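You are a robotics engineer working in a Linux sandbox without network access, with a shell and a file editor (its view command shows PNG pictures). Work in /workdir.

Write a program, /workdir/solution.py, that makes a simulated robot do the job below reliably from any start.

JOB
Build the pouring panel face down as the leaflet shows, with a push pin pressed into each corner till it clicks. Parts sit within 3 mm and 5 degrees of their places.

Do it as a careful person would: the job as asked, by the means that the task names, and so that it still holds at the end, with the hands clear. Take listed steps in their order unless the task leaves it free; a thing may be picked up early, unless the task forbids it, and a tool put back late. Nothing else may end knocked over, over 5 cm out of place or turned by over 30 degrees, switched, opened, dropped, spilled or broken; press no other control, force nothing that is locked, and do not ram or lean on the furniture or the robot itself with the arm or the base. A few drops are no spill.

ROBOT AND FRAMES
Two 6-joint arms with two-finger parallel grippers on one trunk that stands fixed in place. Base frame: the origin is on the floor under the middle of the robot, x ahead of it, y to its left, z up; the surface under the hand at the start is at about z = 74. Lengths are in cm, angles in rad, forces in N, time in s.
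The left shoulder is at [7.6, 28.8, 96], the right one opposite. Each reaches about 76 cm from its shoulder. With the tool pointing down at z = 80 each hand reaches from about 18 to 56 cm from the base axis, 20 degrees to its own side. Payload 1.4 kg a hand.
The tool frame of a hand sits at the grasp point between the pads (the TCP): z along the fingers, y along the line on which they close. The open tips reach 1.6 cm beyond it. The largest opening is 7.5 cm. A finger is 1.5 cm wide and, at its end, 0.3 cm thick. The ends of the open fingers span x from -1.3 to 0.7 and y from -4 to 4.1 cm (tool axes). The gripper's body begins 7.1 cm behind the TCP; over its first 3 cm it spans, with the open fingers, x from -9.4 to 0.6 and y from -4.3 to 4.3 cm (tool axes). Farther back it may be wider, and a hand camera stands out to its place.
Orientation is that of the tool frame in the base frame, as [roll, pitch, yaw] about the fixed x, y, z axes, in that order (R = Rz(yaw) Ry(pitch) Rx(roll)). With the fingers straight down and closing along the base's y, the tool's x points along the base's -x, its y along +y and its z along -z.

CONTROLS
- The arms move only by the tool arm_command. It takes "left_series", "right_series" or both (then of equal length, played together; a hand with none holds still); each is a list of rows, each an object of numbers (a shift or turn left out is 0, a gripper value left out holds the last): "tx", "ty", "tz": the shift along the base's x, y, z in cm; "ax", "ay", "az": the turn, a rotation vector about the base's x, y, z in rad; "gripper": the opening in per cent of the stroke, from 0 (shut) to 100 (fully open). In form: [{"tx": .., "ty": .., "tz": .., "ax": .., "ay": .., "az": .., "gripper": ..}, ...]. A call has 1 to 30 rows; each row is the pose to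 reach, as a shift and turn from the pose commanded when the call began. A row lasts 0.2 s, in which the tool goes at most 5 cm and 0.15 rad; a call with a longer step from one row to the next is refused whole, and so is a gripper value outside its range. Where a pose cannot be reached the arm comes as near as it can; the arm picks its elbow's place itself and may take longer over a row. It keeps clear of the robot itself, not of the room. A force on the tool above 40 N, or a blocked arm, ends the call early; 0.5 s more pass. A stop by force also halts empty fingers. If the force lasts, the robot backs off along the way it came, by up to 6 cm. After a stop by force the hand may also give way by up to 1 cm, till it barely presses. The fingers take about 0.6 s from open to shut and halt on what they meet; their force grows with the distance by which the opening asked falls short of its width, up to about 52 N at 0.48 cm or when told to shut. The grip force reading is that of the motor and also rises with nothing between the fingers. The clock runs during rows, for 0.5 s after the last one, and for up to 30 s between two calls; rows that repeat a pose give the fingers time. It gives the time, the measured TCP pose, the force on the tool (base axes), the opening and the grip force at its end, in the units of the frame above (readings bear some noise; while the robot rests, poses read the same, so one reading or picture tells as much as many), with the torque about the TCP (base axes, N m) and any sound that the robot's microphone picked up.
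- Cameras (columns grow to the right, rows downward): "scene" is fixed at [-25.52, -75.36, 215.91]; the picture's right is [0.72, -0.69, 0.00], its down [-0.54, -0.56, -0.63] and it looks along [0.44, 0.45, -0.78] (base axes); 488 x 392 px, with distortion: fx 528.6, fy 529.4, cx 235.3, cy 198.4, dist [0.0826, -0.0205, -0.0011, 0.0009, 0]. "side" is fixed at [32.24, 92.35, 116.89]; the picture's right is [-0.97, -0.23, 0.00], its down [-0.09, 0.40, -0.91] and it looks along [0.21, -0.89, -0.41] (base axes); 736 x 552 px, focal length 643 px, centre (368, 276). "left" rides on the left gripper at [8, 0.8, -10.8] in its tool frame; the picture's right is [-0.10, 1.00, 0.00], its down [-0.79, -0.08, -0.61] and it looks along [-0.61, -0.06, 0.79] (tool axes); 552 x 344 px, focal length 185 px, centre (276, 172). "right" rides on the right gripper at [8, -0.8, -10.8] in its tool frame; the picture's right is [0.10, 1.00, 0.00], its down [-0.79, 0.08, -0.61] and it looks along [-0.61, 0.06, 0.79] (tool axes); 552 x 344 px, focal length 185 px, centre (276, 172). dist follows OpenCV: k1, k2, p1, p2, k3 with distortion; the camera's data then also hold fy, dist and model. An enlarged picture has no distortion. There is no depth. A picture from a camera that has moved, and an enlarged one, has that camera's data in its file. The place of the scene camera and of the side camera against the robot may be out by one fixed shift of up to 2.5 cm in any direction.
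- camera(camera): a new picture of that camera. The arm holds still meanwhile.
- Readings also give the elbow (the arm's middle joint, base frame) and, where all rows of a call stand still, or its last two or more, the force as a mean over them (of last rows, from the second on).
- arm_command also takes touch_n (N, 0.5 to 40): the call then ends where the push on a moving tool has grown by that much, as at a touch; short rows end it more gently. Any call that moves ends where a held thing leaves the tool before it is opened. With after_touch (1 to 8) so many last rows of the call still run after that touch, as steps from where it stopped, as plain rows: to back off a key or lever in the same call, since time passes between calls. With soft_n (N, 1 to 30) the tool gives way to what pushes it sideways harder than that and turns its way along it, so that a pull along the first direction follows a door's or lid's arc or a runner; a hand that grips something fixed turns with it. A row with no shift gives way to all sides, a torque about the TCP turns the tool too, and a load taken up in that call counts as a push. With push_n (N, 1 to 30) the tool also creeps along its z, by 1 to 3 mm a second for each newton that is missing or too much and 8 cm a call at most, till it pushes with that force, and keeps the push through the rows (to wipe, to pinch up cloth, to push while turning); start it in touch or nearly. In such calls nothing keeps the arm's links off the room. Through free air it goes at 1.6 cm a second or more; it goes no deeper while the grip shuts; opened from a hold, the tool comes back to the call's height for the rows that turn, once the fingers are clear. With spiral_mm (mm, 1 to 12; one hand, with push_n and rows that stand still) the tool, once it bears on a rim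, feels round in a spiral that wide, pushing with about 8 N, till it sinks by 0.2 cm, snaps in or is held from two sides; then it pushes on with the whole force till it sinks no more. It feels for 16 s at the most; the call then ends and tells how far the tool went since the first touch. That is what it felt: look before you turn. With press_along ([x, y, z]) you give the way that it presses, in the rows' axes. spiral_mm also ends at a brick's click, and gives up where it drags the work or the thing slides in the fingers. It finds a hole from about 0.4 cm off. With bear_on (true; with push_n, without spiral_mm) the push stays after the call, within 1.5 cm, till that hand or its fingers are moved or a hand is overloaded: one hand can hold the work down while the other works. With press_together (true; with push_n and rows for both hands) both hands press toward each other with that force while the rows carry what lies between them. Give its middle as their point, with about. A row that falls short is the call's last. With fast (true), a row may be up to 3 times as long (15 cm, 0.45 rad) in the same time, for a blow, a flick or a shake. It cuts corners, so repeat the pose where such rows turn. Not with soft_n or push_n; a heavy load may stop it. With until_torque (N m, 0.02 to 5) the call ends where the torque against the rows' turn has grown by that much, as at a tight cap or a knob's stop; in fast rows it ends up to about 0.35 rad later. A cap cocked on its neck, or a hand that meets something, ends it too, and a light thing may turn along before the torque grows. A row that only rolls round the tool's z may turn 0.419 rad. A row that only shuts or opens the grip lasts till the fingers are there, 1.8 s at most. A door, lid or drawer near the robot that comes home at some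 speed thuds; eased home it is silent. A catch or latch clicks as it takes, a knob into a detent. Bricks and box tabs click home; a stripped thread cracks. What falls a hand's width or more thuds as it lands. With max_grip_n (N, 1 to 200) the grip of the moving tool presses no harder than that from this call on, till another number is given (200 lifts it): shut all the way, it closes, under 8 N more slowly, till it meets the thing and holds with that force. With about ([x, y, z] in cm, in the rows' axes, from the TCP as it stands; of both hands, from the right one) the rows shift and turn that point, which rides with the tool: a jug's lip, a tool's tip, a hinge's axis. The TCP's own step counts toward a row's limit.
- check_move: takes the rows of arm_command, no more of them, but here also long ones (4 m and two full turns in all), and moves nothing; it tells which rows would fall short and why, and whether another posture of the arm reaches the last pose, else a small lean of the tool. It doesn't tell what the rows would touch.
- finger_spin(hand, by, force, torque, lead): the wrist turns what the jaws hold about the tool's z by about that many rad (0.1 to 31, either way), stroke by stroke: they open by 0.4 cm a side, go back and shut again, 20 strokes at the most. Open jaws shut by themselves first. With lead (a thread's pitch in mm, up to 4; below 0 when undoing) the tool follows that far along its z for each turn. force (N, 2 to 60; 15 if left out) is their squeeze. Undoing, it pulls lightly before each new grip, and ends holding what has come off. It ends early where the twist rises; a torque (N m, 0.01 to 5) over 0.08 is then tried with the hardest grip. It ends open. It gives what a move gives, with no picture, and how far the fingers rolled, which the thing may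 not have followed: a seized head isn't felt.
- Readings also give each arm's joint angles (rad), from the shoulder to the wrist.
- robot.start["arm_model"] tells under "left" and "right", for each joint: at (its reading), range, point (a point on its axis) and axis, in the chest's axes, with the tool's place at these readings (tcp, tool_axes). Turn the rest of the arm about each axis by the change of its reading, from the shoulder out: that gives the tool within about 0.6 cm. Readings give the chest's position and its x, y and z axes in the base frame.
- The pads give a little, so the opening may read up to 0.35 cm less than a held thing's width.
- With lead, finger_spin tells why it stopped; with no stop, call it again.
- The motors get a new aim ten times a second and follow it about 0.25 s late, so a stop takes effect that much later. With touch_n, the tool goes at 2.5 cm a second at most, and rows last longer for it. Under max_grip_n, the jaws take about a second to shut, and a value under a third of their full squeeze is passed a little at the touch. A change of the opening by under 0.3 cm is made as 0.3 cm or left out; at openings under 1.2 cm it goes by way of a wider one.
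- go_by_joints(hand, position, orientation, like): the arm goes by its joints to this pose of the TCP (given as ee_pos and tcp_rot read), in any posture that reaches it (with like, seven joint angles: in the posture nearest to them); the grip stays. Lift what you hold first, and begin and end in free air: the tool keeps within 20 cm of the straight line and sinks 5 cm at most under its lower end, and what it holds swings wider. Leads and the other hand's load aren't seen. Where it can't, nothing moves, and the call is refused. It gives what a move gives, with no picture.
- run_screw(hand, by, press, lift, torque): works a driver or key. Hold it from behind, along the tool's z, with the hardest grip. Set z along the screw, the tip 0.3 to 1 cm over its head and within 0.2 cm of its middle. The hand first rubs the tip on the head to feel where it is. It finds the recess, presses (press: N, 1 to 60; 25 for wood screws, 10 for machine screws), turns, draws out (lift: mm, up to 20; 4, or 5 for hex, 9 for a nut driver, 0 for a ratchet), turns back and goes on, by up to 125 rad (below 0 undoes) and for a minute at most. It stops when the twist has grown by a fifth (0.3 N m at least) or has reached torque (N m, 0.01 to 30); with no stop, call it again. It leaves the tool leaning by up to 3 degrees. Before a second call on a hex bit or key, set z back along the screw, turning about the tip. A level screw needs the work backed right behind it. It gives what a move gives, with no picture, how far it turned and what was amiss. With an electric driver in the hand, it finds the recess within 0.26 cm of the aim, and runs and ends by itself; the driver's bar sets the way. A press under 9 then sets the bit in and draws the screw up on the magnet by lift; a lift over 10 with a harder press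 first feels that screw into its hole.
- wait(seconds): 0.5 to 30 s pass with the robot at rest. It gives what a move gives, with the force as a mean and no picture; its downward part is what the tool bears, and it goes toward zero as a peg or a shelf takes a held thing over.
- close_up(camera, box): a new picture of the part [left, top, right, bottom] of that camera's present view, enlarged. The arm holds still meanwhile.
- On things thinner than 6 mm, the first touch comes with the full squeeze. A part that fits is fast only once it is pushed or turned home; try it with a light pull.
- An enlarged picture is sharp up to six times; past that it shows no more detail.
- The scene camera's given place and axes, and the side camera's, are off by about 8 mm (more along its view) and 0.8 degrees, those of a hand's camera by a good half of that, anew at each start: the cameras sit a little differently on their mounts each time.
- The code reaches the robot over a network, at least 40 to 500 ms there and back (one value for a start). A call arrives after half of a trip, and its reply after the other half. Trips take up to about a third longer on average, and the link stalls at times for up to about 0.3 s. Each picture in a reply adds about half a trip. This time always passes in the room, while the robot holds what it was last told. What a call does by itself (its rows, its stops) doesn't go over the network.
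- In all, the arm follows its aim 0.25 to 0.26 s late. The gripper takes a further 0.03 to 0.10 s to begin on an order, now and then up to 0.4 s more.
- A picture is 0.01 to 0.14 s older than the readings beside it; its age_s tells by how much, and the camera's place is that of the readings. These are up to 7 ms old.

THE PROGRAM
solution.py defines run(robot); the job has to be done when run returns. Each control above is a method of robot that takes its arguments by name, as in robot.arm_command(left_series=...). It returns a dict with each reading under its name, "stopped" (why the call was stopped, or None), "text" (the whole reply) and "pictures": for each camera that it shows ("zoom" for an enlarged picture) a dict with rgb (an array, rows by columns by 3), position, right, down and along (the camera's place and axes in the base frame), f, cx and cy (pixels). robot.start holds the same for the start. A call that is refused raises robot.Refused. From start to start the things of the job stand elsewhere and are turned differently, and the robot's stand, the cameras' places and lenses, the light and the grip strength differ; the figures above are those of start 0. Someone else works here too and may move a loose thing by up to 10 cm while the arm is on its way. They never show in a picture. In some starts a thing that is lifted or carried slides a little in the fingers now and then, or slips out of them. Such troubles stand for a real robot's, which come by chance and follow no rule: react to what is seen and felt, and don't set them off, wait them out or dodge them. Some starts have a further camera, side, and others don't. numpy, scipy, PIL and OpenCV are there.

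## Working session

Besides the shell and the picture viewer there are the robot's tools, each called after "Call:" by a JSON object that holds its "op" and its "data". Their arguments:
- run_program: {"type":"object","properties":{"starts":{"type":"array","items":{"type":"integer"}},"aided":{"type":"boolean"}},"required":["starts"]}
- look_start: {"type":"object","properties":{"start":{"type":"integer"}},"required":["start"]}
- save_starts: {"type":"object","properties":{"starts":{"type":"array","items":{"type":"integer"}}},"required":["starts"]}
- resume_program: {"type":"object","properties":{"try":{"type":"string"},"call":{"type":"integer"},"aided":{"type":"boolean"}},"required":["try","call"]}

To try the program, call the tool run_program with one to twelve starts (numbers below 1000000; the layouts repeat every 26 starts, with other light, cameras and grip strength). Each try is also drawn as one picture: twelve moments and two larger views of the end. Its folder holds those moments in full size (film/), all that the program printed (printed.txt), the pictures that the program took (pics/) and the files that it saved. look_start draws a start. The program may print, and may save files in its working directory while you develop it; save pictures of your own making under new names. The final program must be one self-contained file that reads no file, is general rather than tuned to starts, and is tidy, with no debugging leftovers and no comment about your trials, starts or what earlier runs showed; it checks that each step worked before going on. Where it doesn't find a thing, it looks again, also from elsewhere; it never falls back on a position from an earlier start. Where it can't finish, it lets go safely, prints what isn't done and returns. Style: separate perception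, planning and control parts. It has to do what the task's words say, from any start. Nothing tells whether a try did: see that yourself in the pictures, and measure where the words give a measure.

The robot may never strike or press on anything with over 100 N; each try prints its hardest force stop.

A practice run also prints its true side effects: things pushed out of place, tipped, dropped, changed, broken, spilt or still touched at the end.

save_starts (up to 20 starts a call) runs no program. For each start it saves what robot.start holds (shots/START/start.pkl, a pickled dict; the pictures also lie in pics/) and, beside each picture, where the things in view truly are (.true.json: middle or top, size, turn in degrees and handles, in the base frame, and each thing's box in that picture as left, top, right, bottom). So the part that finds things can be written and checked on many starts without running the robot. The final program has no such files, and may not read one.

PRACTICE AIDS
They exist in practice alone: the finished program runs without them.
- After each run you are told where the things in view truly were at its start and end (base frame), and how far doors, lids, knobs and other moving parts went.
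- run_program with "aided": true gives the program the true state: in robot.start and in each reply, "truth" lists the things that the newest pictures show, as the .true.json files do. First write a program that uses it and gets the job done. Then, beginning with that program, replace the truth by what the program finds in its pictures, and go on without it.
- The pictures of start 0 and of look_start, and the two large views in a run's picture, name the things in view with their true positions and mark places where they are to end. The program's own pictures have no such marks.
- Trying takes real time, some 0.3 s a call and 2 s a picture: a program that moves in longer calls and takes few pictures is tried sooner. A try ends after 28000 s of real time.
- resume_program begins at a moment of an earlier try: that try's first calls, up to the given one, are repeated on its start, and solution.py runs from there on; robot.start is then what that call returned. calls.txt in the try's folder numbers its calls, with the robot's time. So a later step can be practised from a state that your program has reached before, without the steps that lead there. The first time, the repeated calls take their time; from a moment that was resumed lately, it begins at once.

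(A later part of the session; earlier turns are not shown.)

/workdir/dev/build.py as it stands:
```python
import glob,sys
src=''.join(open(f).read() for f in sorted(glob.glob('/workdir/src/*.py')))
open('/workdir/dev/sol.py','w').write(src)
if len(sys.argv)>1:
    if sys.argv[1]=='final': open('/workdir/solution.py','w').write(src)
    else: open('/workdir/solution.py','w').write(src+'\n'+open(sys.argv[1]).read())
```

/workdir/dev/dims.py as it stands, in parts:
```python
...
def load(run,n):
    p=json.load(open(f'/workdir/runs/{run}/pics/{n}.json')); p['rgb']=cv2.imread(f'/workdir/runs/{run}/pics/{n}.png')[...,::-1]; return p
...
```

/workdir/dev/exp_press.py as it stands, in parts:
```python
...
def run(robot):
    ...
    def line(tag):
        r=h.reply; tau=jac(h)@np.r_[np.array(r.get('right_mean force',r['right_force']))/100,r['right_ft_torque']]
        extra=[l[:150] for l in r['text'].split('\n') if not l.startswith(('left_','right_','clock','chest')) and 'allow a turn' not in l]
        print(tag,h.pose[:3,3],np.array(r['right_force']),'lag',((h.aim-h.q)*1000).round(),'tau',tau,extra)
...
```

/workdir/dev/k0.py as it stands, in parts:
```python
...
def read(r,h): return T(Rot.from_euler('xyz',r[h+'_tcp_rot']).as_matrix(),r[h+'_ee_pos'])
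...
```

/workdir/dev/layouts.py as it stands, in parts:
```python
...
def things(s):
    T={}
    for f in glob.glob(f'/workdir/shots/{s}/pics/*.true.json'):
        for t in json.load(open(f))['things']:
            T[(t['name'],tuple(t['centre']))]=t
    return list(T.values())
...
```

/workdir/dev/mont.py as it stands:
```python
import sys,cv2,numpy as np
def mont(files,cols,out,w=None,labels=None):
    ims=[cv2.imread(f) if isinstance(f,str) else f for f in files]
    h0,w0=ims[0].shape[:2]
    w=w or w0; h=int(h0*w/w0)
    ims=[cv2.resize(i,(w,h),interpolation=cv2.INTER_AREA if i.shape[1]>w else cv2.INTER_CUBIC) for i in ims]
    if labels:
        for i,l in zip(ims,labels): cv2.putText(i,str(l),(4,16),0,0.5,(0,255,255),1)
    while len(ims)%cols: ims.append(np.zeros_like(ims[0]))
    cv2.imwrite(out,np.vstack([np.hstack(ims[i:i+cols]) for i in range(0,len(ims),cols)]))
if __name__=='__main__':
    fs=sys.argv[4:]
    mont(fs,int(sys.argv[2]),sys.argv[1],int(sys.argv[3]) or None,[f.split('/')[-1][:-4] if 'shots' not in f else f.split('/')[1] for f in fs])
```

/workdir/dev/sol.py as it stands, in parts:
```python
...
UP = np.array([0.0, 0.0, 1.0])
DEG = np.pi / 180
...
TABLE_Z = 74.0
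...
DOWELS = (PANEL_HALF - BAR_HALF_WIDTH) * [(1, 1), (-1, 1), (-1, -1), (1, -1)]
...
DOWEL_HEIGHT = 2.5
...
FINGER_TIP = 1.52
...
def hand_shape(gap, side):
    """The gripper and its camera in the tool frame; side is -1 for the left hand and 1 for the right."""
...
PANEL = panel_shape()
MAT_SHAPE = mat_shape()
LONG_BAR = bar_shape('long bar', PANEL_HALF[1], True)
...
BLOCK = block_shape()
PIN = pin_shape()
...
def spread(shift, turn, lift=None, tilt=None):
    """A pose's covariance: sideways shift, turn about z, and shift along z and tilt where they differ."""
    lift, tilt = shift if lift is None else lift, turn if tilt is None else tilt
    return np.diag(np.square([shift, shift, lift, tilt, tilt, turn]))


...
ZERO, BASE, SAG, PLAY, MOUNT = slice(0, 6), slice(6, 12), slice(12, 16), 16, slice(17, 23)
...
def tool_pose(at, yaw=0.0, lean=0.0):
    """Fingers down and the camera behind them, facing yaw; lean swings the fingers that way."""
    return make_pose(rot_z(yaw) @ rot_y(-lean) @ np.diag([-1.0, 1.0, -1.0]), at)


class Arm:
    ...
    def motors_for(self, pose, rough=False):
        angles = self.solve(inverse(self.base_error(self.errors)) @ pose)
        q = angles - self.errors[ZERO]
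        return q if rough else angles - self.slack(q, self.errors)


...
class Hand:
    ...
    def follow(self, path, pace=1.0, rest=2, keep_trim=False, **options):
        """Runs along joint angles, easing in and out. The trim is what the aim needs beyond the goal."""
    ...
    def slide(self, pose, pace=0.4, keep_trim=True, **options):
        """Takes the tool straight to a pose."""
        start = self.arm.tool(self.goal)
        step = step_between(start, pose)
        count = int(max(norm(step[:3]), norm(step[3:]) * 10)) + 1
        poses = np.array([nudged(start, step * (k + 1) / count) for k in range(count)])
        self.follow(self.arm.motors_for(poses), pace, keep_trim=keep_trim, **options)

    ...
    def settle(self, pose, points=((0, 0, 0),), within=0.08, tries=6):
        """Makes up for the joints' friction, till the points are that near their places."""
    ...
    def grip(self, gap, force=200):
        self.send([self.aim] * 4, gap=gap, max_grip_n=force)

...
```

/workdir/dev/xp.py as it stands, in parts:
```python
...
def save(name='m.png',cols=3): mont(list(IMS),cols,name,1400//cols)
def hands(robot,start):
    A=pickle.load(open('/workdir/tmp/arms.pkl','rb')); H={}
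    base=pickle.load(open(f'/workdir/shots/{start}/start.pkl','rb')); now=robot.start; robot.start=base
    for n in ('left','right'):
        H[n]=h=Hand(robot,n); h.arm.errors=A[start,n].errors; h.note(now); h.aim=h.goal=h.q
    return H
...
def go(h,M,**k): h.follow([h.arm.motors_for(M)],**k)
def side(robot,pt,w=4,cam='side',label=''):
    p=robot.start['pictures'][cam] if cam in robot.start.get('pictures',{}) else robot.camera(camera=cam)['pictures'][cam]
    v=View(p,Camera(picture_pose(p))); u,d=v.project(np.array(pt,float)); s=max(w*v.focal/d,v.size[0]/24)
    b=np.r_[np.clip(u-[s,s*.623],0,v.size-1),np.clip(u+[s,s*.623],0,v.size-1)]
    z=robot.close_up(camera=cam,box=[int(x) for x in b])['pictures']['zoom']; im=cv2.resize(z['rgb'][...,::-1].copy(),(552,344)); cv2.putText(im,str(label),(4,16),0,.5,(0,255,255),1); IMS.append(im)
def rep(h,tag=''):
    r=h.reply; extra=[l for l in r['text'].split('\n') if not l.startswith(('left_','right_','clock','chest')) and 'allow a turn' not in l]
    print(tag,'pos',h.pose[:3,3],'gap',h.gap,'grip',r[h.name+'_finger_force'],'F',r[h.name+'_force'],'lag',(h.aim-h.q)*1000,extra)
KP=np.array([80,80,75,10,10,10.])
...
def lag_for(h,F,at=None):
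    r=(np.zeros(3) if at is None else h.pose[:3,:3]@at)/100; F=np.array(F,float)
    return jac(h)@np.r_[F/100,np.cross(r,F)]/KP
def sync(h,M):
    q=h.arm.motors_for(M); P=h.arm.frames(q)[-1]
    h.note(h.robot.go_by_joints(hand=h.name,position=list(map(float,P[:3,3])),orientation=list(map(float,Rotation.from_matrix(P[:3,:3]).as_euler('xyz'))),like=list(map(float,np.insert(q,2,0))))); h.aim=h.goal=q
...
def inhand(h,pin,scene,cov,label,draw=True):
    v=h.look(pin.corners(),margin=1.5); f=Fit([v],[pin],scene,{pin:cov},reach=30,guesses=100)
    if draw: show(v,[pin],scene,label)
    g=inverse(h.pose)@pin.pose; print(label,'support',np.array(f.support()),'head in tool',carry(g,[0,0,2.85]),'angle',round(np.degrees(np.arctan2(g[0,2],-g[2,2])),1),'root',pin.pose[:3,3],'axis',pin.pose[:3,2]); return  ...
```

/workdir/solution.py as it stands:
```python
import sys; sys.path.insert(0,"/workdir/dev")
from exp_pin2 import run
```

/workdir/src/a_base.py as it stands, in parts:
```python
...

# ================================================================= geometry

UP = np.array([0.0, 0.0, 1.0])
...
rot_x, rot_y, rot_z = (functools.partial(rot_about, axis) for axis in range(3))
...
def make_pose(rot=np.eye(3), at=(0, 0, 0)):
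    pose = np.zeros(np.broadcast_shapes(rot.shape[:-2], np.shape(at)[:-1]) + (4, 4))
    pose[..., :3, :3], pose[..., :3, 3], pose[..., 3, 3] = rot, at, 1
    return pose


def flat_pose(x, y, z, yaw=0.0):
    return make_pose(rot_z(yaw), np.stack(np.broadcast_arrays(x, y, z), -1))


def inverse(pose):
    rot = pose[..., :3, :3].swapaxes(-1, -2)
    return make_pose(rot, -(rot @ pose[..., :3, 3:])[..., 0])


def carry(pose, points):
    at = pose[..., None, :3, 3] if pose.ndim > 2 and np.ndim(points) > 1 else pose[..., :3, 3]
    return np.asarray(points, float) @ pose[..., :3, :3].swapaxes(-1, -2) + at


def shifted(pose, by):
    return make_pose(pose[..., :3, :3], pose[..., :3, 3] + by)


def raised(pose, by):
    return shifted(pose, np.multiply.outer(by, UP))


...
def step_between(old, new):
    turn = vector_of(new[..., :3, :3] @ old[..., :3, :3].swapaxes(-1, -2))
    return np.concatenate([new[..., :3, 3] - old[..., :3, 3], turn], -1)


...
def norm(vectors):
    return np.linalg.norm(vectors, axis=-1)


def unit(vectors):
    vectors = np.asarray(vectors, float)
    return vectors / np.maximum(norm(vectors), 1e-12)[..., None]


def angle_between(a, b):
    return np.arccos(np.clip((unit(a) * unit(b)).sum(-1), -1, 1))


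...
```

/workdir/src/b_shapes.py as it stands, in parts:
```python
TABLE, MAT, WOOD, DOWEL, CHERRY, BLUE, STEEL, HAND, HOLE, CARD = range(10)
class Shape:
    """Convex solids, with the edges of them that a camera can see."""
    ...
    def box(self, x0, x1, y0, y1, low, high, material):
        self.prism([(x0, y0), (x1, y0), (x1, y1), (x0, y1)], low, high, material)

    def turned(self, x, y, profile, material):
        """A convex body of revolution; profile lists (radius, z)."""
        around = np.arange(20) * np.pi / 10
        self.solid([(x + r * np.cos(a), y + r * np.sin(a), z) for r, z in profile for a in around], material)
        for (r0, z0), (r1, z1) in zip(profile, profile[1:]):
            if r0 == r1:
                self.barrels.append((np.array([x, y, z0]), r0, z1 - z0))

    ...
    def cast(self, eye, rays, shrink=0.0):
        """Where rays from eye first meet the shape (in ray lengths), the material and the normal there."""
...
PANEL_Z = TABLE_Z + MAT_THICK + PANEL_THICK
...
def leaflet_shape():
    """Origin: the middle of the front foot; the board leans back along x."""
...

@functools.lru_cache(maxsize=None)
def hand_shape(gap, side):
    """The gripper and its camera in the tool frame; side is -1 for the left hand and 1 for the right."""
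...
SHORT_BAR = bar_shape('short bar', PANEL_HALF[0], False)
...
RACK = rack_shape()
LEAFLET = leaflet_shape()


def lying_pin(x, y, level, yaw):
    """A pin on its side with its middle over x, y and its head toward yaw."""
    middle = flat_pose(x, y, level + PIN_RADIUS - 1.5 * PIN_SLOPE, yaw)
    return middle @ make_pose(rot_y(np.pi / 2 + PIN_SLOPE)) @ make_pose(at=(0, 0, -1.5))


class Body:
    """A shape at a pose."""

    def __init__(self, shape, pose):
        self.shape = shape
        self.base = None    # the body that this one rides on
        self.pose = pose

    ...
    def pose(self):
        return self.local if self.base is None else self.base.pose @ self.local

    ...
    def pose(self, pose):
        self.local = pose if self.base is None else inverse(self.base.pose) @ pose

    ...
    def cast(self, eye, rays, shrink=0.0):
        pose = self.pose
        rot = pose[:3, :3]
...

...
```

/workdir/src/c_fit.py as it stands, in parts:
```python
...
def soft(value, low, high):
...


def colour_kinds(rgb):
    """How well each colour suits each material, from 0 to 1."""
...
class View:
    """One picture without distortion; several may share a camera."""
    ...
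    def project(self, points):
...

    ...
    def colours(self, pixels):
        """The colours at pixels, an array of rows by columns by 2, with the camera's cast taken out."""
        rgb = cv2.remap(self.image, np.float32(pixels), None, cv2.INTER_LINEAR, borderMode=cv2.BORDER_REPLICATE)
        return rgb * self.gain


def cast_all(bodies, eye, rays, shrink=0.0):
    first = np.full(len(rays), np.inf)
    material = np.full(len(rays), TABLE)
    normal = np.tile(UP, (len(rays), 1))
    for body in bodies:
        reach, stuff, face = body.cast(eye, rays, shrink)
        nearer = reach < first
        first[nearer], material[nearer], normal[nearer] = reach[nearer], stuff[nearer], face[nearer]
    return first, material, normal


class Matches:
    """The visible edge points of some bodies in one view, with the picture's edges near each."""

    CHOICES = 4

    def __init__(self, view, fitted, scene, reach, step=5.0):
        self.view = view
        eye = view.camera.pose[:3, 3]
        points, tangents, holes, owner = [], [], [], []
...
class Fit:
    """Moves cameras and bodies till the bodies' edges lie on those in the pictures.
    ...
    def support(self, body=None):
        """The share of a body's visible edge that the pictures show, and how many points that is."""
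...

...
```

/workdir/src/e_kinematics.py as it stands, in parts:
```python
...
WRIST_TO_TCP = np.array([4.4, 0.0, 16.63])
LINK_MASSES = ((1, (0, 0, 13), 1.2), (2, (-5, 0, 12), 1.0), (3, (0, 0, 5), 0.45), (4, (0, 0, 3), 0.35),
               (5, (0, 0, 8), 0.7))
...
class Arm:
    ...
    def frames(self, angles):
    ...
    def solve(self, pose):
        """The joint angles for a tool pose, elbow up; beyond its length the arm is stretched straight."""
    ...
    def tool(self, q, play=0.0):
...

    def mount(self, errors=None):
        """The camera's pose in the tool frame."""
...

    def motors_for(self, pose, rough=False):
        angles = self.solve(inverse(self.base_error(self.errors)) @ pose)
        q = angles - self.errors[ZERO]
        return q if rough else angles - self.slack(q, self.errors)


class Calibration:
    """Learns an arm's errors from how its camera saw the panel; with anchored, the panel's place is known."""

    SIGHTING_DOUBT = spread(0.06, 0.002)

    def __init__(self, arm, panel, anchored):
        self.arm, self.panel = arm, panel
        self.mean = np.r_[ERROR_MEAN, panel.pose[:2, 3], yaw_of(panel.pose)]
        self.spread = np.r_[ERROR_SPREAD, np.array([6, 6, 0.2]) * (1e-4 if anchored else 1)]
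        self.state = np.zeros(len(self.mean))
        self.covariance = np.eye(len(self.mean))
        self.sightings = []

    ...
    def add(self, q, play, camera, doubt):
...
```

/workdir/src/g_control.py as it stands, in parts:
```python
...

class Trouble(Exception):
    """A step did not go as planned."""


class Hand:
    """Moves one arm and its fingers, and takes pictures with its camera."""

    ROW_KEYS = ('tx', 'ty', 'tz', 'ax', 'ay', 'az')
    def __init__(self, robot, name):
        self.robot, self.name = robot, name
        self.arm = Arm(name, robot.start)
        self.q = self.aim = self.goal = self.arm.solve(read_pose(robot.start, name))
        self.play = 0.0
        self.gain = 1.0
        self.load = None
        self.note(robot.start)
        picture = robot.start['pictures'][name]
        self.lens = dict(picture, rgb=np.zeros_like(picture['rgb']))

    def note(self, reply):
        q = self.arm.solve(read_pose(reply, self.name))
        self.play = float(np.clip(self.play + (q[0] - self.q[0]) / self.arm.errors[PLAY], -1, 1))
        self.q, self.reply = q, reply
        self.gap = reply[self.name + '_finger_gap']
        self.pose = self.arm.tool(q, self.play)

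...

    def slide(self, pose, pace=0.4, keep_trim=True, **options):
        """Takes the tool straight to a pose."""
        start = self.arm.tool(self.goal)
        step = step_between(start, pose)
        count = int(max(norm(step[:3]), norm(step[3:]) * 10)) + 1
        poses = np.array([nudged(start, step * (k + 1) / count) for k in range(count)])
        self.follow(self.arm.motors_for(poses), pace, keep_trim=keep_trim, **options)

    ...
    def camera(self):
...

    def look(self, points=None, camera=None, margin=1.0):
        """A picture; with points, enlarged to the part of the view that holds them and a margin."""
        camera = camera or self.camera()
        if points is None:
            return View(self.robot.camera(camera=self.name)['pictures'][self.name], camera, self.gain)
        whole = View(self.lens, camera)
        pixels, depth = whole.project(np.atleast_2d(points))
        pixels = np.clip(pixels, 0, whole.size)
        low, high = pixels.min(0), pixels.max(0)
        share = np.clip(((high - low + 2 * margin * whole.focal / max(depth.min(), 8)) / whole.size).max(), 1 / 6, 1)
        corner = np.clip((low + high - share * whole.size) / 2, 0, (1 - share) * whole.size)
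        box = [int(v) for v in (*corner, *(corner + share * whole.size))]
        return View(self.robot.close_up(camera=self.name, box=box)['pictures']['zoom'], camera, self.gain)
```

```bash
cd /workdir; head -5 runs/014_start1/calls.txt; diff <(cut -c1-60 runs/014_start1/calls.txt) <(cut -c1-60 runs/011_start1/calls.txt) | head -8; cat runs/011_start1/printed.txt | cut -c1-200 | tail -32
```

```text
1 3.1 s arm_command
2 7.8 s arm_command
3 8.2 s close_up
4 10.9 s arm_command
5 12.4 s arm_command
48,85c48,73
< 48 74.9 s arm_command
< 49 78.0 s arm_command
< 50 81.9 s arm_command
< 51 82.9 s go_by_joints
< 52 83.3 s close_up
< 53 83.9 s close_up
< 54 85.8 s arm_command
panel (0.7385240911603332, 379.6013828564113) [46.91  2.   74.81]
at 0.5 support [ 0.3  43.28] head in tool [-0.18 -0.03  0.81] axis [-0.86 -0.01 -0.51] -59.0 sd [0.36 0.07 0.1  0.28 0.62 2.85]
panel (0.6430641985264836, 320.8890350647153) [46.9   1.98 74.79]
False [[-0.01 -0.1  -0.1 ]]
0 [[0.05 0.   0.18]]
 pos [37.24 -9.51 81.83] gap 1.86 grip 27.5 F [-1.1, -1.3, 2.4] lag [ 3.7   7.91 -1.03 -8.23  5.2  -1.5 ] []
in 0 support [ 0.3  42.52] head in tool [-0.18 -0.02  0.82] axis [-0.86 -0.01 -0.51] -59.3 sd [0.39 0.07 0.1  0.3  0.6  2.85]
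-0.3 [[ 0.08  0.03 -0.06]]
 pos [37.26 -9.48 81.59] gap 1.86 grip 27.3 F [-0.6, -2.3, 1.6] lag [ 3.84  9.51 -0.82 -8.07  5.61  0.  ] []
-0.6 [[ 0.1   0.02 -0.23]]
 pos [37.28 -9.49 81.42] gap 1.86 grip 26.3 F [-1.2, -1.7, 3.1] lag [  3.49  14.61   2.36 -18.52   2.97  -2.58] []
in -0.6 support [ 0.28 39.11] head in tool [-0.16 -0.04  0.77] axis [-0.86 -0.01 -0.51] -59.3 sd [0.39 0.07 0.11 0.29 0.62 2.85]
-0.9 [[ 0.27 -0.   -0.29]]
 pos [37.41 -9.51 81.35] gap 1.86 grip 26.9 F [-1.4, -0.7, 4.8] lag [  3.38  18.82   1.34 -13.02  -4.55  -0.54] []
-1.2 [[ 0.47  0.04 -0.32]]
 pos [37.57 -9.47 81.32] gap 1.86 grip 26.9 F [-1.5, -1.9, 4.8] lag [  2.85  22.55   3.59 -10.69 -12.98  -0.58] []
in -1.2 support [ 0.28 38.11] head in tool [-0.17 -0.02  0.69] axis [-0.88 -0.01 -0.47] -61.9 sd [0.47 0.08 0.14 0.34 0.96 2.85]
-1.8 [[ 0.89  0.1  -0.43]]
 pos [37.89 -9.43 81.18] gap 1.86 grip 26.7 F [-2.4, -1.3, 5.6] lag [  1.34  25.8    4.36   5.96 -31.78   1.37] []
-2.4 [[ 1.26  0.16 -0.61]]
 pos [38.19 -9.37 80.98] gap 1.86 grip 26.7 F [-1.3, -1.9, 7.3] lag [  2.57  29.34   7.64  14.94 -44.89   3.19] []
in -2.4 support [ 0.23 36.86] head in tool [-0.51 -0.08  0.93] axis [-0.92 -0.03 -0.39] -66.9 sd [0.45 0.09 0.05 0.53 0.25 2.84]
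open pos [38.29 -9.42 81.09] gap 3.95 grip 0.1 F [0.4, -1.0, -0.6] lag [  3.1   28.32   8.2   20.75 -52.86   4.91] ["right hand out of reach, approached as far as the arm can: row 1 (row 1: the arm ca
(0.4929025027283345, 112.38177062206027) [ 0.54 -0.05  0.65] [ 0.2  -0.05  0.98]
press 0.5 pos [39.34 -9.7  82.8 ] gap 0.0 grip 43.9 F [-1.5, -1.8, 0.6] lag [-18.3   58.8  -67.67  59.82 -51.49 -56.36] []
press 1 pos [39.56 -9.57 82.74] gap 0.0 grip 43.7 F [1.7, 0.6, 4.1] lag [-17.72  67.44 -61.85  57.53 -50.71 -56.42] []
press 1.5 pos [39.92 -9.43 82.6 ] gap 0.0 grip 43.9 F [-0.6, -0.3, 4.0] lag [-16.76  71.37 -51.22  56.39 -51.76 -54.99] []
press 2 pos [40.31 -9.26 82.33] gap 0.0 grip 43.4 F [-0.4, 0.5, 5.3] lag [-15.59  77.23 -48.81  67.05 -51.39 -55.03] []
press 3 pos [40.87 -9.03 81.89] gap 0.0 grip 43.9 F [1.0, 0.1, 6.6] lag [-13.49  90.58 -44.47  76.73 -50.66 -55.49] []
press 4 pos [41.04 -8.96 81.67] gap 0.0 grip 44.2 F [1.5, -1.1, 11.6] lag [-15.05 105.44 -35.75  60.63 -51.91 -56.58] []
press 5 pos [39.81 -9.74 78.13] gap 0.0 grip 44.2 F [-0.7, -0.9, 1.5] lag [-11.55  53.72 -63.48  71.89 -52.34 -54.3 ] []
press 6 pos [39.85 -9.71 77.33] gap 0.0 grip 43.6 F [1.4, 0.1, 1.1] lag [-11.92  58.44 -62.61  69.02 -51.68 -54.57] []
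```

```bash
cd /workdir; cat > dev/exp_pin3.py <<'EOF'
from xp import *
LEAN=30*DEG; YAW=.55
def run(robot):
  try:
    H=hands(robot,1); h=H['right']; h.aim=h.goal=h.q
    panel=Body(PANEL,flat_pose(46.9,1.98,74.79)); mat=Body(MAT_SHAPE,flat_pose(47,2,TABLE_Z)); top=carry(panel.pose,[*DOWELS[2],DOWEL_HEIGHT])
    pin=Body(PIN,make_pose(at=top+[0,0,.9])); scene=[panel,mat,pin]
    h.grip(4); rep(h,'open'); h.slide(shifted(h.pose,-4*h.pose[:3,2]+3*UP),keep_trim=False)
    R=tool_pose([0,0,0],YAW,LEAN)[:3,:3]
    def at(root): return make_pose(R,root+[0,0,.6]-R@[.6,0,FINGER_TIP])
    go(h,raised(at(top),7),gap=4); sync(h,raised(at(top),6))
    inhand(h,pin,scene,spread(.3,.15),'stands')
    root=np.r_[top[:2],pin.pose[2,3]]
    M=at(root); h.slide(raised(M,.1)); h.settle(raised(M,.1)); side(robot,pin.middle,5,label='around'); h.grip(0,200); rep(h,'grip'); inhand(h,pin,scene,spread(.2,.1),'gripped')
    give=np.r_[0,h.arm.errors[SAG],0]; print(give)
    q0=h.arm.motors_for(at(top))
    for F in (0,4,8,12,16,20,24,28):
        h.follow([q0+lag_for(h,[0,0,-F],np.array([.6,0,FINGER_TIP]))*(1+give*KP)],.3,rest=3); rep(h,f'F {F}'); print('   tip',carry(h.pose,[.6,0,FINGER_TIP])-top,h.reply.get('heard'),h.reply.get('right_mean force'))
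        if F in (12,28): inhand(h,pin,scene,spread(.2,.1),f'F{F}'); side(robot,pin.middle,5,label=F)
    h.follow([q0],.4); rep(h,'relaxed'); h.grip(4); rep(h,'open'); h.slide(raised(M,4),keep_trim=False); side(robot,pin.middle,5,label='end'); inhand(h,pin,scene,spread(.5,.15),'end')
  finally: save(cols=4)
EOF
printf 'import sys; sys.path.insert(0,"/workdir/dev")\nfrom exp_pin3 import run\n' > solution.py; python3 dev/build.py
```

```text
(no output)
```

Call:
{"op": "resume_program", "data": {"try": "011_start1", "call": 47}}

```text
start 1: the program ran to its end; ended at 122 s after 28 calls; force stops 0; side effects: none; picture: runs/015_start1/film.png
truly, at the start (base frame, cm): long bar middle [48.4, 22.4, 75.0], turned -1.0 degrees; short bar middle [46.9, -17.4, 75.0], turned 0.0 degrees; long bar middle [51.5, 27.5, 75.0], turned 4.0 degrees; short bar middle [45.7, -40.9, 75.0], turned 173.0 degrees; corner block middle [33.3, 48.3, 74.9], turned 162.0 degrees; corner block middle [42.6, 38.5, 74.9], turned 29.0 degrees; corner block middle [36.9, -29.3, 74.9], turned -94.0 degrees; corner block middle [46.3, -23.4, 74.9], turned 91.0 degrees; blue push pin middle [64.7, -9.6, 75.2], turned 160.0 degrees; blue push pin middle [31.9, -20.0, 75.2], turned 172.0 degrees; blue push pin middle [55.0, -26.6, 75.2], turned -48.0 degrees; blue push pin middle [65.9, -35.1, 75.2], turned 6.0 degrees; birch panel middle [47.0, 2.0, 75.9], turned -90.0 degrees
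truly, at the end (base frame, cm): long bar middle [48.4, 22.4, 75.0], turned -1.0 degrees; short bar middle [46.9, -17.4, 75.0], turned 0.0 degrees; long bar middle [51.5, 27.5, 75.0], turned 4.0 degrees; short bar middle [45.7, -40.9, 75.0], turned 173.0 degrees; corner block middle [33.3, 48.3, 74.9], turned 162.0 degrees; corner block middle [42.6, 38.5, 74.9], turned 29.0 degrees; corner block middle [36.9, -29.3, 74.9], turned -94.0 degrees; corner block middle [46.3, -23.4, 74.9], turned 91.0 degrees; blue push pin middle [64.7, -9.6, 75.2], turned 160.0 degrees; blue push pin middle [38.0, -9.5, 78.4], turned 166.0 degrees; blue push pin middle [55.0, -26.6, 75.2], turned -48.0 degrees; blue push pin middle [65.9, -35.1, 75.2], turned 6.0 degrees; birch panel middle [47.0, 2.0, 75.9], turned -90.0 degrees
open pos [37.41 -9.48 81.1 ] gap 3.95 grip 0.0 F [0.1, -1.1, 2.5] lag [ -2.65 -14.17   0.86  11.74  -4.86   3.38] []
stands support [  0.64 117.79] head in tool [ 1.74 -0.51  4.22] angle -29.7 root [38.17 -9.49 78.23] axis [ 0.03 -0.06  1.  ]
grip pos [37.77 -9.74 80.48] gap 1.79 grip 57.2 F [0.2, 0.6, 1.4] lag [-2.57  8.45 -1.63  2.29 -2.98 -0.33] []
gripped support [ 0.41 55.13] head in tool [-0.63 -0.04 -0.26] angle -29.1 root [38.14 -9.46 78.17] axis [ 0.   -0.03  1.  ]
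[0.   0.   0.   0.01 0.02 0.  ]
F 0 pos [37.75 -9.71 80.38] gap 1.79 grip 57.1 F [-2.1, -1.5, 6.7] lag [ -0.05  28.75   2.58 -25.09  -0.31   2.12] []
   tip [ 0.02 -0.06  1.47] None [-2.81, -1.99, 7.65]
F 4 pos [37.7  -9.7  80.14] gap 1.79 grip 57.0 F [-2.3, -1.0, 9.3] lag [ 0.43 40.43 18.6  18.33 -1.91  0.83] []
   tip [-0.04 -0.06  1.23] None [-1.89, -1.29, 9.09]
F 8 pos [37.65 -9.74 79.95] gap 1.79 grip 57.4 F [-0.2, -0.7, 12.0] lag [-1.53 55.33 30.75 63.86 -5.69 -0.78] []
   tip [-0.09 -0.1   1.05] None [-0.61, -0.96, 12.43]
F 12 pos [37.52 -9.74 79.78] gap 1.79 grip 56.9 F [-1.2, -0.8, 15.9] lag [  0.8   71.9   40.57 110.15  -3.98   0.47] []
   tip [-0.23 -0.09  0.87] None [-1.89, -1.2, 15.98]
F12 support [0.03 4.42] head in tool [-1.06 -0.23 -0.78] angle -26.5 root [38.19 -9.5  78.13] axis [-0.03 -0.06  1.  ]
F 16 pos [37.39 -9.8  79.3 ] gap 1.79 grip 56.6 F [0.7, 0.0, 16.4] lag [  0.44  75.09  58.72 148.59  -4.27   0.25] ['heard: snap']
   tip [-0.38 -0.16  0.39] snap [0.46, 0.62, 16.71]
F 20 pos [37.13 -9.89 79.11] gap 1.79 grip 57.2 F [0.4, -0.4, 19.5] lag [ -3.9   92.8   65.96 181.73  -8.21  -1.96] []
   tip [-0.65 -0.26  0.19] None [-0.16, -0.55, 20.06]
F 24 pos [36.96 -9.94 78.8 ] gap 1.79 grip 57.2 F [-0.5, -0.3, 21.5] lag [ -1.31 100.84  83.8  208.37  -7.95  -1.87] []
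   tip [-0.84 -0.31 -0.11] None [0.55, -0.25, 22.35]
F 28 pos [36.83 -9.98 78.63] gap 1.79 grip 56.5 F [0.1, 0.8, 24.8] lag [ -1.3  118.03  88.49 245.62  -6.99  -1.94] []
   tip [-0.97 -0.36 -0.28] None [1.01, 0.69, 24.47]
F28 support [0.07 7.62] head in tool [-2.48 -0.59 -1.45] angle -27.8 root [38.43 -9.7  78.22] axis [ 0. -0.  1.]
relaxed pos [37.72 -9.61 79.63] gap 1.79 grip 57.1 F [-1.8, -1.9, 1.0] lag [-1.23  4.47 -0.86 -1.3   0.44  2.62] []
open pos [37.9  -9.54 79.7 ] gap 3.99 grip 0.2 F [-1.4, -0.6, 0.5] lag [-0.36  4.94 -1.78  8.03 -1.77  3.78] []
end support [ 0.1  19.23] head in tool [ 1.14 -0.02  2.67] angle -9.0 root [38.78 -9.47 78.2 ] axis [-0.36 -0.07  0.93]
```

View /workdir/runs/015_start1/m.png

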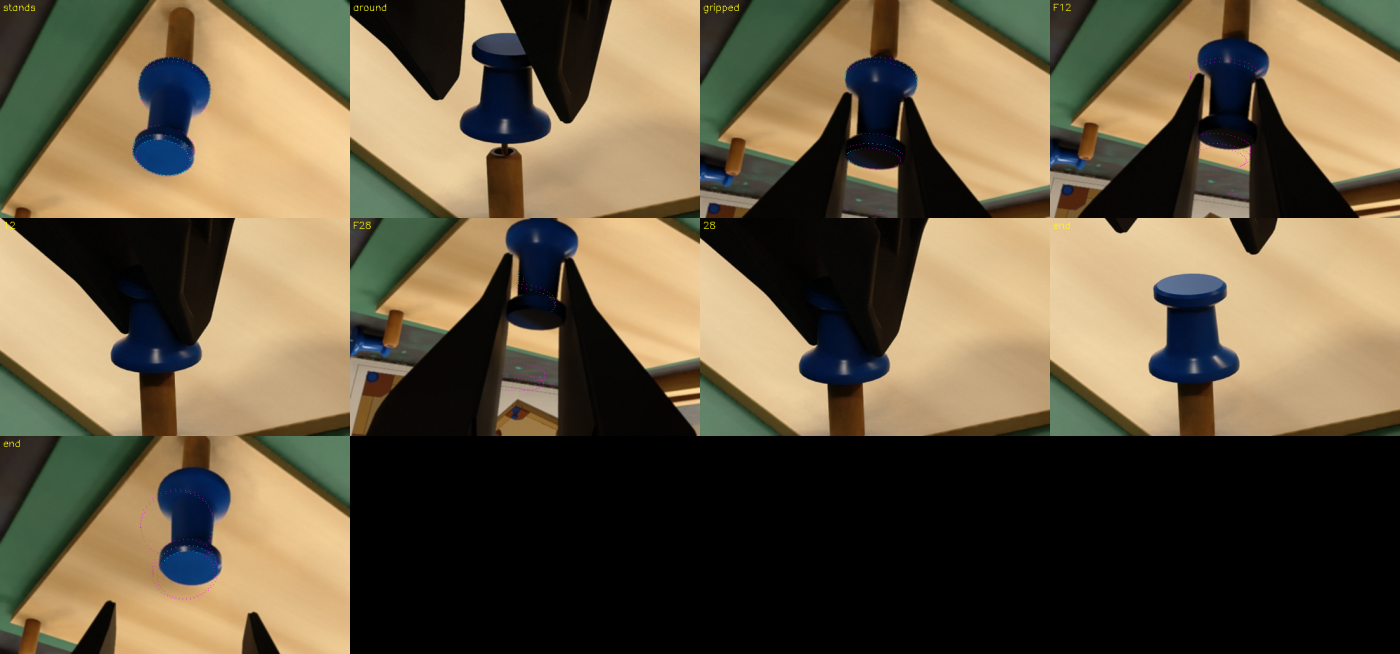

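```bash
cd /workdir; df -h . | tail -1; du -sh runs; ls runs/015_start1/pics | head -5; cat runs/015_start1/pics/$(ls runs/015_start1/pics | grep json | head -1) | head -c 600; python3 - <<'EOF'
import sys; sys.path.insert(0,'dev')
from sol import *
for s in (hand_shape(4.,1),LONG_BAR,BLOCK,PIN,PANEL): print(s.name,len(s.skin))
EOF
```

```text
/dev/vda        252G  1.9G   80G   3% /
391M	runs
065_zoom.json
065_zoom.png
070_zoom.json
070_zoom.png
073_zoom.json
{"position": [26.9, -15.68, 91.07], "right": [-0.5491, 0.8332, -0.0649], "down": [0.254, 0.2403, 0.9369], "along": [0.7962, 0.498, -0.3436], "f": 722.1, "cx": 283.8, "cy": 457.4, "age_s": 0.046}hand 1492
long bar 328
corner block 236
push pin 250
panel 1630
```

```bash
cd /workdir; cp -r src tmp/src_v0; python3 - <<'EOF'
import re
p='src/b_shapes.py'; s=open(p).read()
s=s.replace('''@functools.lru_cache(maxsize=None)
def hand_shape''','''def block_of(name, *limits):
    shape = Shape(name)
    shape.box(*limits, HAND)
    return shape


def stand_shape():
    """The robot's own stand and the feet of its arms, in the base frame."""
    shape = block_of('stand', -20, 15.5, -45, 45, 81, 90)
    for y in (-30, 30):
        shape.turned(6, y, [(6, 90), (6, 101)], HAND)
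    return shape


@functools.lru_cache(maxsize=None)
def hand_shape''')
s=s.replace('''LEAFLET = leaflet_shape()
''','''LEAFLET = leaflet_shape()
STAND = stand_shape()
PARTS = {LONG_BAR: 2, SHORT_BAR: 2, BLOCK: 4, PIN: 4}
''')
s=s.replace('''    def __init__(self, shape, pose):
        self.shape = shape
        self.base = None    # the body that this one rides on''','''    def __init__(self, shape, pose=np.eye(4)):
        self.shape = shape
        self.base = None    # the body or hand that this one rides on''')
s+='''

class Scene:
    """What is known to stand where."""

    def __init__(self):
        self.things = []
        self.guards = [Body(STAND)]     # spaces to keep out of
        self.panel = None

    def without(self, *bodies):
        return [thing for thing in self.things if thing not in bodies]

    def parts(self, shape):
        return [thing for thing in self.things if thing.shape is shape]

    def loose(self, shape):
        return [part for part in self.parts(shape) if part.base is not self.panel]

    def assembly(self):
        return [self.panel] + [thing for thing in self.things if thing.base is self.panel]

    def clearance(self, points, *ignored):
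        """How near the points come to anything, up to 2 cm; the leaflet is given a wider berth."""
        gaps = [points[:, 2].min() - TABLE_Z]
        for body in self.guards + self.without(*ignored):
            berth = 1.0 if body.shape is LEAFLET else 0.0
            gaps.append(body.clearance(points, 2 + berth) - berth)
        return min(gaps)

    def level(self, places, *ignored):
        """The height of whatever is uppermost at each place."""
        eye = np.r_[np.mean(places, 0)[:2], 1e4]
        rays = np.c_[places[:, :2], np.full(len(places), TABLE_Z)] - eye
        return 1e4 + np.minimum(cast_all(self.without(*ignored), eye, rays)[0], 1) * rays[:, 2]
'''
open(p,'w').write(s)

p='src/c_fit.py'; s=open(p).read()
old=s[s.index('def cast_all'):s.index('class Matches')]
s=s.replace(old,'')
s=s.replace('''        return rgb * self.gain
''','''        return rgb * self.gain

    def cover(self, bodies):
        """The part of the picture that the bodies take up."""
        mask = np.zeros(self.size[::-1], np.uint8)
        for body in bodies:
            for corners in body.shape.corners:
                local = carry(inverse(self.camera.pose) @ body.pose, corners)
                front, behind = local[local[:, 2] >= 1, None], local[None, local[:, 2] < 1]
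                cuts = front + (behind - front) * (front[..., 2:] - 1) / (front[..., 2:] - behind[..., 2:])
                local = np.vstack([front[:, 0], cuts.reshape(-1, 3)])
                if len(local):
                    pixels = local[:, :2] / local[:, 2:] * self.focal + self.centre
                    cv2.fillConvexPoly(mask, cv2.convexHull(np.int32(np.clip(pixels, -3e4, 3e4).round())), 1)
        return mask
''')
s+='''

def align(views, scene, free, slack, fitted=None):
    """A fit that looks for edges up to slack cm from where they are expected."""
    bodies = fitted or list(free)
    reach = max(slack * view.focal / max(norm(view.camera.pose[:3, 3] - body.middle), 12)
                for view in views for body in bodies)
    return Fit(views, bodies, scene, free, float(np.clip(reach, 6, 60)), guesses=80)
'''
open(p,'w').write(s)
p='src/b_shapes.py'; s=open(p).read()
s=s.replace('class Scene:',old+'class Scene:')
open(p,'w').write(s)

p='src/e_kinematics.py'; s=open(p).read()
s=s.replace('''    SIGHTING_DOUBT = spread(0.06, 0.002)
''','''    SIGHTING_DOUBT = spread(0.06, 0.002)
''')
s=s.replace('''        return q if rough else angles - self.slack(q, self.errors)
''','''        return q if rough else angles - self.slack(q, self.errors)

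    def lag_for(self, q, force, point):
        """How far the motors must aim beyond q for a point of the tool to push with that force."""
        slope = (carry(self.frames(q + 1e-4 * np.eye(6))[-1], point) - carry(self.frames(q)[-1], point)) / 1e-4
        return slope @ force / 100 * (1 / STIFFNESS + np.r_[0, self.errors[SAG], 0])
''')
s=s.replace('''LINK_MASSES =''','''STIFFNESS = np.array([80, 80, 75, 10, 10, 10])     # of the motors, in N m / rad
LINK_MASSES =''',1)
open(p,'w').write(s)
EOF
cat > src/d_find.py <<'EOF'


CELL = 0.3


def level_pose(shape, x, y, level, yaw):
    """A thing lying at rest."""
    return lying_pin(x, y, level, yaw) if shape is PIN else flat_pose(x, y, level, yaw)


@functools.lru_cache(maxsize=None)
def stencils(shape):
    """For a range of turns: the shape's footprint, less a band around it."""
    turns = {PIN: range(0, 180, 45), BLOCK: range(0, 90, 10), LEAFLET: range(-36, 37, 3)}.get(shape, range(-90, 90, 4))
    corners = np.vstack((block_of('foot', 0.2, 2.4, -20.5, 20.5, 0, 1) if shape is LEAFLET else shape).corners)
    corners = carry(level_pose(shape, 0, 0, 0, 0), corners[corners[:, 2] > -1])
    found = []
    for yaw in np.array(turns) * DEG:
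        outline = (corners @ rot_z(yaw).T)[:, 1::-1] / CELL
        half = np.ceil(np.abs(outline).max(0) + 2.2 / CELL).astype(int)
        inside = np.zeros(2 * half[::-1] + 1, np.uint8)
        cv2.fillConvexPoly(inside, cv2.convexHull(np.int32((outline + half) * 8)), 1, shift=3)
        away = cv2.distanceTransform(1 - inside, cv2.DIST_L2, 3) * CELL
        core = cv2.erode(inside, np.ones((3, 3)))
        band = (away > 0.7) & (away < 2.0)
        found.append((yaw, np.float32(core / core.sum() - band / band.sum())))
    return found


class Chart:
    """A picture redrawn as a map, as if all that it shows lay at one level."""

    def __init__(self, view, level):
        self.view, self.level = view, level
        xs, ys = np.arange(12, 92, CELL), np.arange(-65, 80, CELL)
        self.places = np.stack(np.meshgrid(xs, ys, [level], indexing='ij'), -1)[:, :, 0]
        self.pixels, depth = view.project(self.places)
        steep = angle_between(view.camera.pose[:3, 3] - self.places, UP) < 66 * DEG
        self.shown = view.inside(self.pixels, 2) & (depth > 2) & steep
        self.rgb = view.colours(self.pixels)

    def seen(self, hiding):
        mask = cv2.dilate(self.view.cover(self.view.camera.bodies() + hiding), np.ones((5, 5)))
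        return self.shown & (cv2.remap(mask, np.float32(self.pixels), None, cv2.INTER_NEAREST) == 0)

    def table_colour(self):
        """The table is the commonest of the dull colours below the camera."""
        rgb = self.rgb[self.seen([]) & (self.places[..., 0] > 25)]
        vivid = np.ptp(rgb, axis=1) / (rgb.sum(1) + 20)
        return np.median(rgb[vivid < np.quantile(vivid, 0.4)], axis=0)

    def peaks(self, shape, suits, least):
        """The places where the map looks like the shape, best first: (score, x, y, yaw)."""
        rows, columns = np.nonzero(suits > 0.6)
        if not len(rows):
            return []
        window = tuple(slice(max(k.min() - 20, 0), k.max() + 20) for k in (rows, columns))
        scores = np.array([cv2.filter2D(suits[window], -1, stencil) for _, stencil in stencils(shape)])
        best = scores.max(0)
        found = []
        for row, column in np.argwhere((best > least) & (best == cv2.dilate(best, np.ones((15, 15))))):
            yaw = stencils(shape)[scores[:, row, column].argmax()][0]
            found.append((best[row, column], *self.places[window][row, column, :2], yaw))
        return sorted(found, reverse=True)

    def suits(self, material, hiding):
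        return np.where(self.seen(hiding), colour_kinds(self.rgb)[..., material], np.float32(0.35))
EOF
cat > src/f_plan.py <<'EOF'


# ================================================================= planning

def strain(arm, q):
    """How awkward each set of joint angles is; infinite where the arm can't take it."""
    low, high = np.maximum(arm.low, (-1.9, -0.6, 0.36, -9, -9, -9)), np.minimum(arm.high, (1.9, 9, 2.7, 9, 9, 9))
    room = np.minimum(q - low, high - q)
    return np.where(room.min(-1) > 0.06, (soft(room, 0.35, 0) ** 2).sum(-1), np.inf)


def outline(hand, gap=None):
    """Points all over the hand and its load, in the tool frame."""
    points = hand_shape(round(hand.gap if gap is None else gap, 1), hand.arm.side).skin
    return points if hand.load is None else np.vstack([points, carry(hand.load.local, hand.load.shape.skin)])


def route(scene, hand, goal, gap=None):
    """Joint angles to pass through on a clear way to the goal, or None."""
    arm, points = hand.arm, outline(hand, gap)

    def drawn_back(q, back, up):
        pose = arm.frames(q)[-1]
        via = arm.solve(shifted(pose, up * UP - back * unit((pose[:3, 3] - arm.root) * (1, 1, 0))))
        return np.clip(via, arm.low + 0.05, arm.high - 0.05)

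    def clear(path):
        tools = arm.tool(np.vstack([np.linspace(a, b, 60) for a, b in zip(path, path[1:])]))
        steps = step_between(tools[:-1], tools[1:])
        gone = np.r_[0, np.cumsum(norm(steps[:, :3]) + 15 * norm(steps[:, 3:]))]
        for k in np.random.default_rng(0).permutation(np.unique(gone // 1.5, return_index=True)[1]):
            margin = min(1.3, 0.3 * min(gone[k], gone[-1] - gone[k]) - 0.5)
            if margin > 0 and scene.clearance(carry(tools[k], points), hand.load) < margin:
                return False
        return True

    for back, up in ((0, 0), (0, 4), (0, 8), (6, 8), (-6, 10), (12, 12), (0, 18), (16, 18)):
        path = [hand.q, drawn_back(hand.q, back, up), drawn_back(goal, back, up), goal] if up else [hand.q, goal]
        if clear(path):
            return path[1:]
    return None


class Lookouts:
    """Poses all over one arm's range from which its camera can look at the table."""

    def __init__(self, hand):
        self.hand = hand
        draw = functools.partial(np.random.default_rng(0).uniform, size=4000)
        heading, out = hand.arm.side * draw(-0.8, 1.3), draw(20, 56)
        at = np.c_[hand.arm.root[:2] + out[:, None] * np.c_[np.cos(heading), np.sin(heading)], draw(82, 110)]
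        tools = tool_pose(at, heading + draw(-2, 2), draw(-38, 55) * DEG) @ make_pose(rot_x(draw(-0.25, 0.25)))
        q = hand.arm.solve(tools)
        self.q = q[strain(hand.arm, q) < 0.6]

    def sight(self, points):
        """How well each point is seen from each lookout, from 0 to 1."""
        lens = View(self.hand.lens, self.hand.camera())
        free = cv2.dilate(lens.cover(self.hand.in_view(lens.camera)), np.ones((13, 13))) == 0
        free[:8] = free[-8:] = free[:, :8] = free[:, -8:] = False
        cameras = self.hand.arm.tool(self.q) @ self.hand.arm.mount()
        local = carry(inverse(cameras), points)
        pixels = local[..., :2] / np.maximum(local[..., 2:], 1e-3) * lens.focal + lens.centre
        column, row = np.moveaxis(np.clip(pixels, 0, lens.size - 1).astype(int), -1, 0)
        far = norm(local)
        steep = (cameras[:, None, 2, 3] - points[:, 2]) / far
        return free[row, column] * soft(steep, 0.42, 0.72) * soft(far, 75, 42)

    def best(self, scene, merit):
        """The best lookout that the arm has a clear way to: its index and that way."""
        points = outline(self.hand)
        for k in np.argsort(-merit)[:np.sum(merit > 0)]:
            if scene.clearance(carry(self.hand.arm.tool(self.q[k]), points), self.hand.load) > 1.5:
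                path = route(scene, self.hand, self.q[k])
                if path is not None:
                    return k, path
        raise Trouble('there is no place to look from')
EOF
python3 - <<'EOF'
p='/workdir/src/g_control.py'; s=open(p).read()
s=s.replace('''class Trouble(Exception):
    """A step did not go as planned."""


''','')
s=s.replace('''        self.load = None
        self.note''','''        self.load = None
        self.heard = ''
        self.note''')
s=s.replace('''    def note(self, reply):
        q =''','''    def listen(self, reply):
        self.heard += str(reply.get('heard') or '')
        return reply

    def note(self, reply):
        q =''')
s=s.replace("self.q, self.reply = q, reply","self.q, self.reply = q, self.listen(reply)")
s=s.replace('''    def slide(''','''    def travel(self, path, **options):
        """Follows a path through free air, and makes sure that it has got there."""
        for _ in range(3):
            self.follow(path, **options)
            if np.abs(self.q - self.goal).max() < 0.035:
                return
            self.aim, path = self.q, path[-1:]
        raise Trouble(f'the {self.name} arm does not get where it should')

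    def slide(''')
s=s.replace('''    def look(''','''    def in_view(self, camera):
        return camera.bodies() + [self.load] * (self.load is not None)

    def look(''')
s=s.replace("return View(self.robot.camera(camera=self.name)['pictures'][self.name], camera, self.gain)","return View(self.listen(self.robot.camera(camera=self.name))['pictures'][self.name], camera, self.gain)")
s=s.replace("return View(self.robot.close_up(camera=self.name, box=box)['pictures']['zoom'], camera, self.gain)","return View(self.listen(self.robot.close_up(camera=self.name, box=box))['pictures']['zoom'], camera, self.gain)")
open(p,'w').write(s)
p='/workdir/src/a_base.py'; s=open(p).read()
s=s.replace('''# ================================================================= geometry
''','''
class Trouble(Exception):
    """A step did not go as planned."""


# ================================================================= geometry
''')
open(p,'w').write(s)
EOF
cat > src/h_survey.py <<'EOF'


class Body_:
    pass


class Robot:
    """Both hands at one scene; while one works, the other waits at the side."""

    def __init__(self, robot, scene):
        self.scene = scene
        self.hands = [Hand(robot, name) for name in ('right', 'left')]
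        self.lookouts = {hand: Lookouts(hand) for hand in self.hands}
        self.out = list(self.hands)

    def park(self, keep=None):
        for hand in [hand for hand in self.out if hand is not keep]:
            side = hand.arm.side
            self.go(hand, hand.arm.solve(tool_pose((24, -52 * side, 100), -0.9 * side)))
            self.out.remove(hand)

    def use(self, hand):
        self.park(keep=hand)
        self.out = [hand]

    def go(self, hand, q, gap=None):
        path = route(self.scene, hand, q, gap)
        if path is None:
            raise Trouble(f'the {hand.name} hand has no clear way')
        hand.travel(path, gap=gap)

    def visit(self, hand, merit):
        """Takes the hand to its best lookout."""
        self.use(hand)
        index, path = self.lookouts[hand].best(self.scene, merit)
        hand.travel(path)
        return index


class Survey:
    """Finds the panel, calibrates both arms on it, and finds the other things."""

    SIGHTINGS = 10

    def __init__(self, robot):
        self.robot, self.scene = robot, robot.scene

    def first_look(self, hand, y):
        """A high view of the table's middle, which also gives the camera's colour cast."""
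        self.robot.use(hand)
        self.robot.go(hand, hand.arm.motors_for(tool_pose((32, y, 104), 0.3 * hand.arm.side, -0.1)))
        view = hand.look()
        colour = Chart(view, TABLE_Z).table_colour()
        hand.gain = view.gain = np.float32(view.gain * colour.mean() / colour)
        return view

    def find_panel(self, hand):
        for y in (-4, 8, -14):
            view = self.first_look(hand, y * hand.arm.side)
            chart = Chart(view, PANEL_Z)
            for _, x, y, yaw in chart.peaks(PANEL, chart.suits(WOOD, []), 0.45)[:2]:
                panel = Body(PANEL, flat_pose(x, y, PANEL_Z, yaw))
                if self.sight(hand, Calibration(hand.arm, panel, anchored=False), [panel]):
                    return panel
        raise Trouble('the panel is not to be seen')

    def sight(self, hand, calibration, things):
        """Measures where the camera is against the panel, and learns from it."""
        panel, doubt = calibration.panel, calibration.doubt(hand.q) + spread(0.15, 0.005)
        slack = float(np.clip(2 * np.sqrt(np.trace(doubt[:3, :3]) + 400 * np.trace(doubt[3:, 3:])), 0.8, 5))
        view = hand.look(panel.corners(), margin=slack)
        fit = align([view], things, {view.camera: doubt}, slack, [panel])
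        share, count = fit.support()
        DEBUG('sight', view, [panel], things, share, count, slack)
        if share > 0.4 and count > 60:
            calibration.add(hand.q, hand.play, view.camera.pose, fit.doubt(view.camera))
        return share > 0.4 and count > 60

    def calibrate(self, hand, anchored):
        panel = self.scene.panel
        calibration = Calibration(hand.arm, panel, anchored)
        lookouts = self.robot.lookouts[hand]
        marks = carry(panel.pose, np.c_[np.vstack([DOWELS, (DOWELS + np.roll(DOWELS, 1, 0)) / 2]), np.ones(8)])
        for _ in range(2 * self.SIGHTINGS):
            self.sight(hand, calibration, self.scene.things)
            if len(calibration.sightings) == self.SIGHTINGS:
                return
            news = np.linalg.slogdet(np.eye(6) + calibration.doubt(lookouts.q) @ np.linalg.inv(spread(0.1, 0.004)))[1]
            merit = news * ((lookouts.sight(marks) > 0.15).sum(1) >= 7)
            self.robot.visit(hand, merit - 0.15 * np.abs(lookouts.q - hand.q).max(1))
        raise Trouble(f'the {hand.name} camera does not make out the panel')


def DEBUG(*args):
    pass
EOF
sed -i '/^class Body_:/,+3d' src/h_survey.py; head -8 src/h_survey.py; python3 dev/build.py; python3 -c "
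import sys; sys.path.insert(0,'dev'); import sol"
```

```text
class Robot:
    """Both hands at one scene; while one works, the other waits at the side."""

    def __init__(self, robot, scene):
        self.scene = scene
        self.hands = [Hand(robot, name) for name in ('right', 'left')]
```

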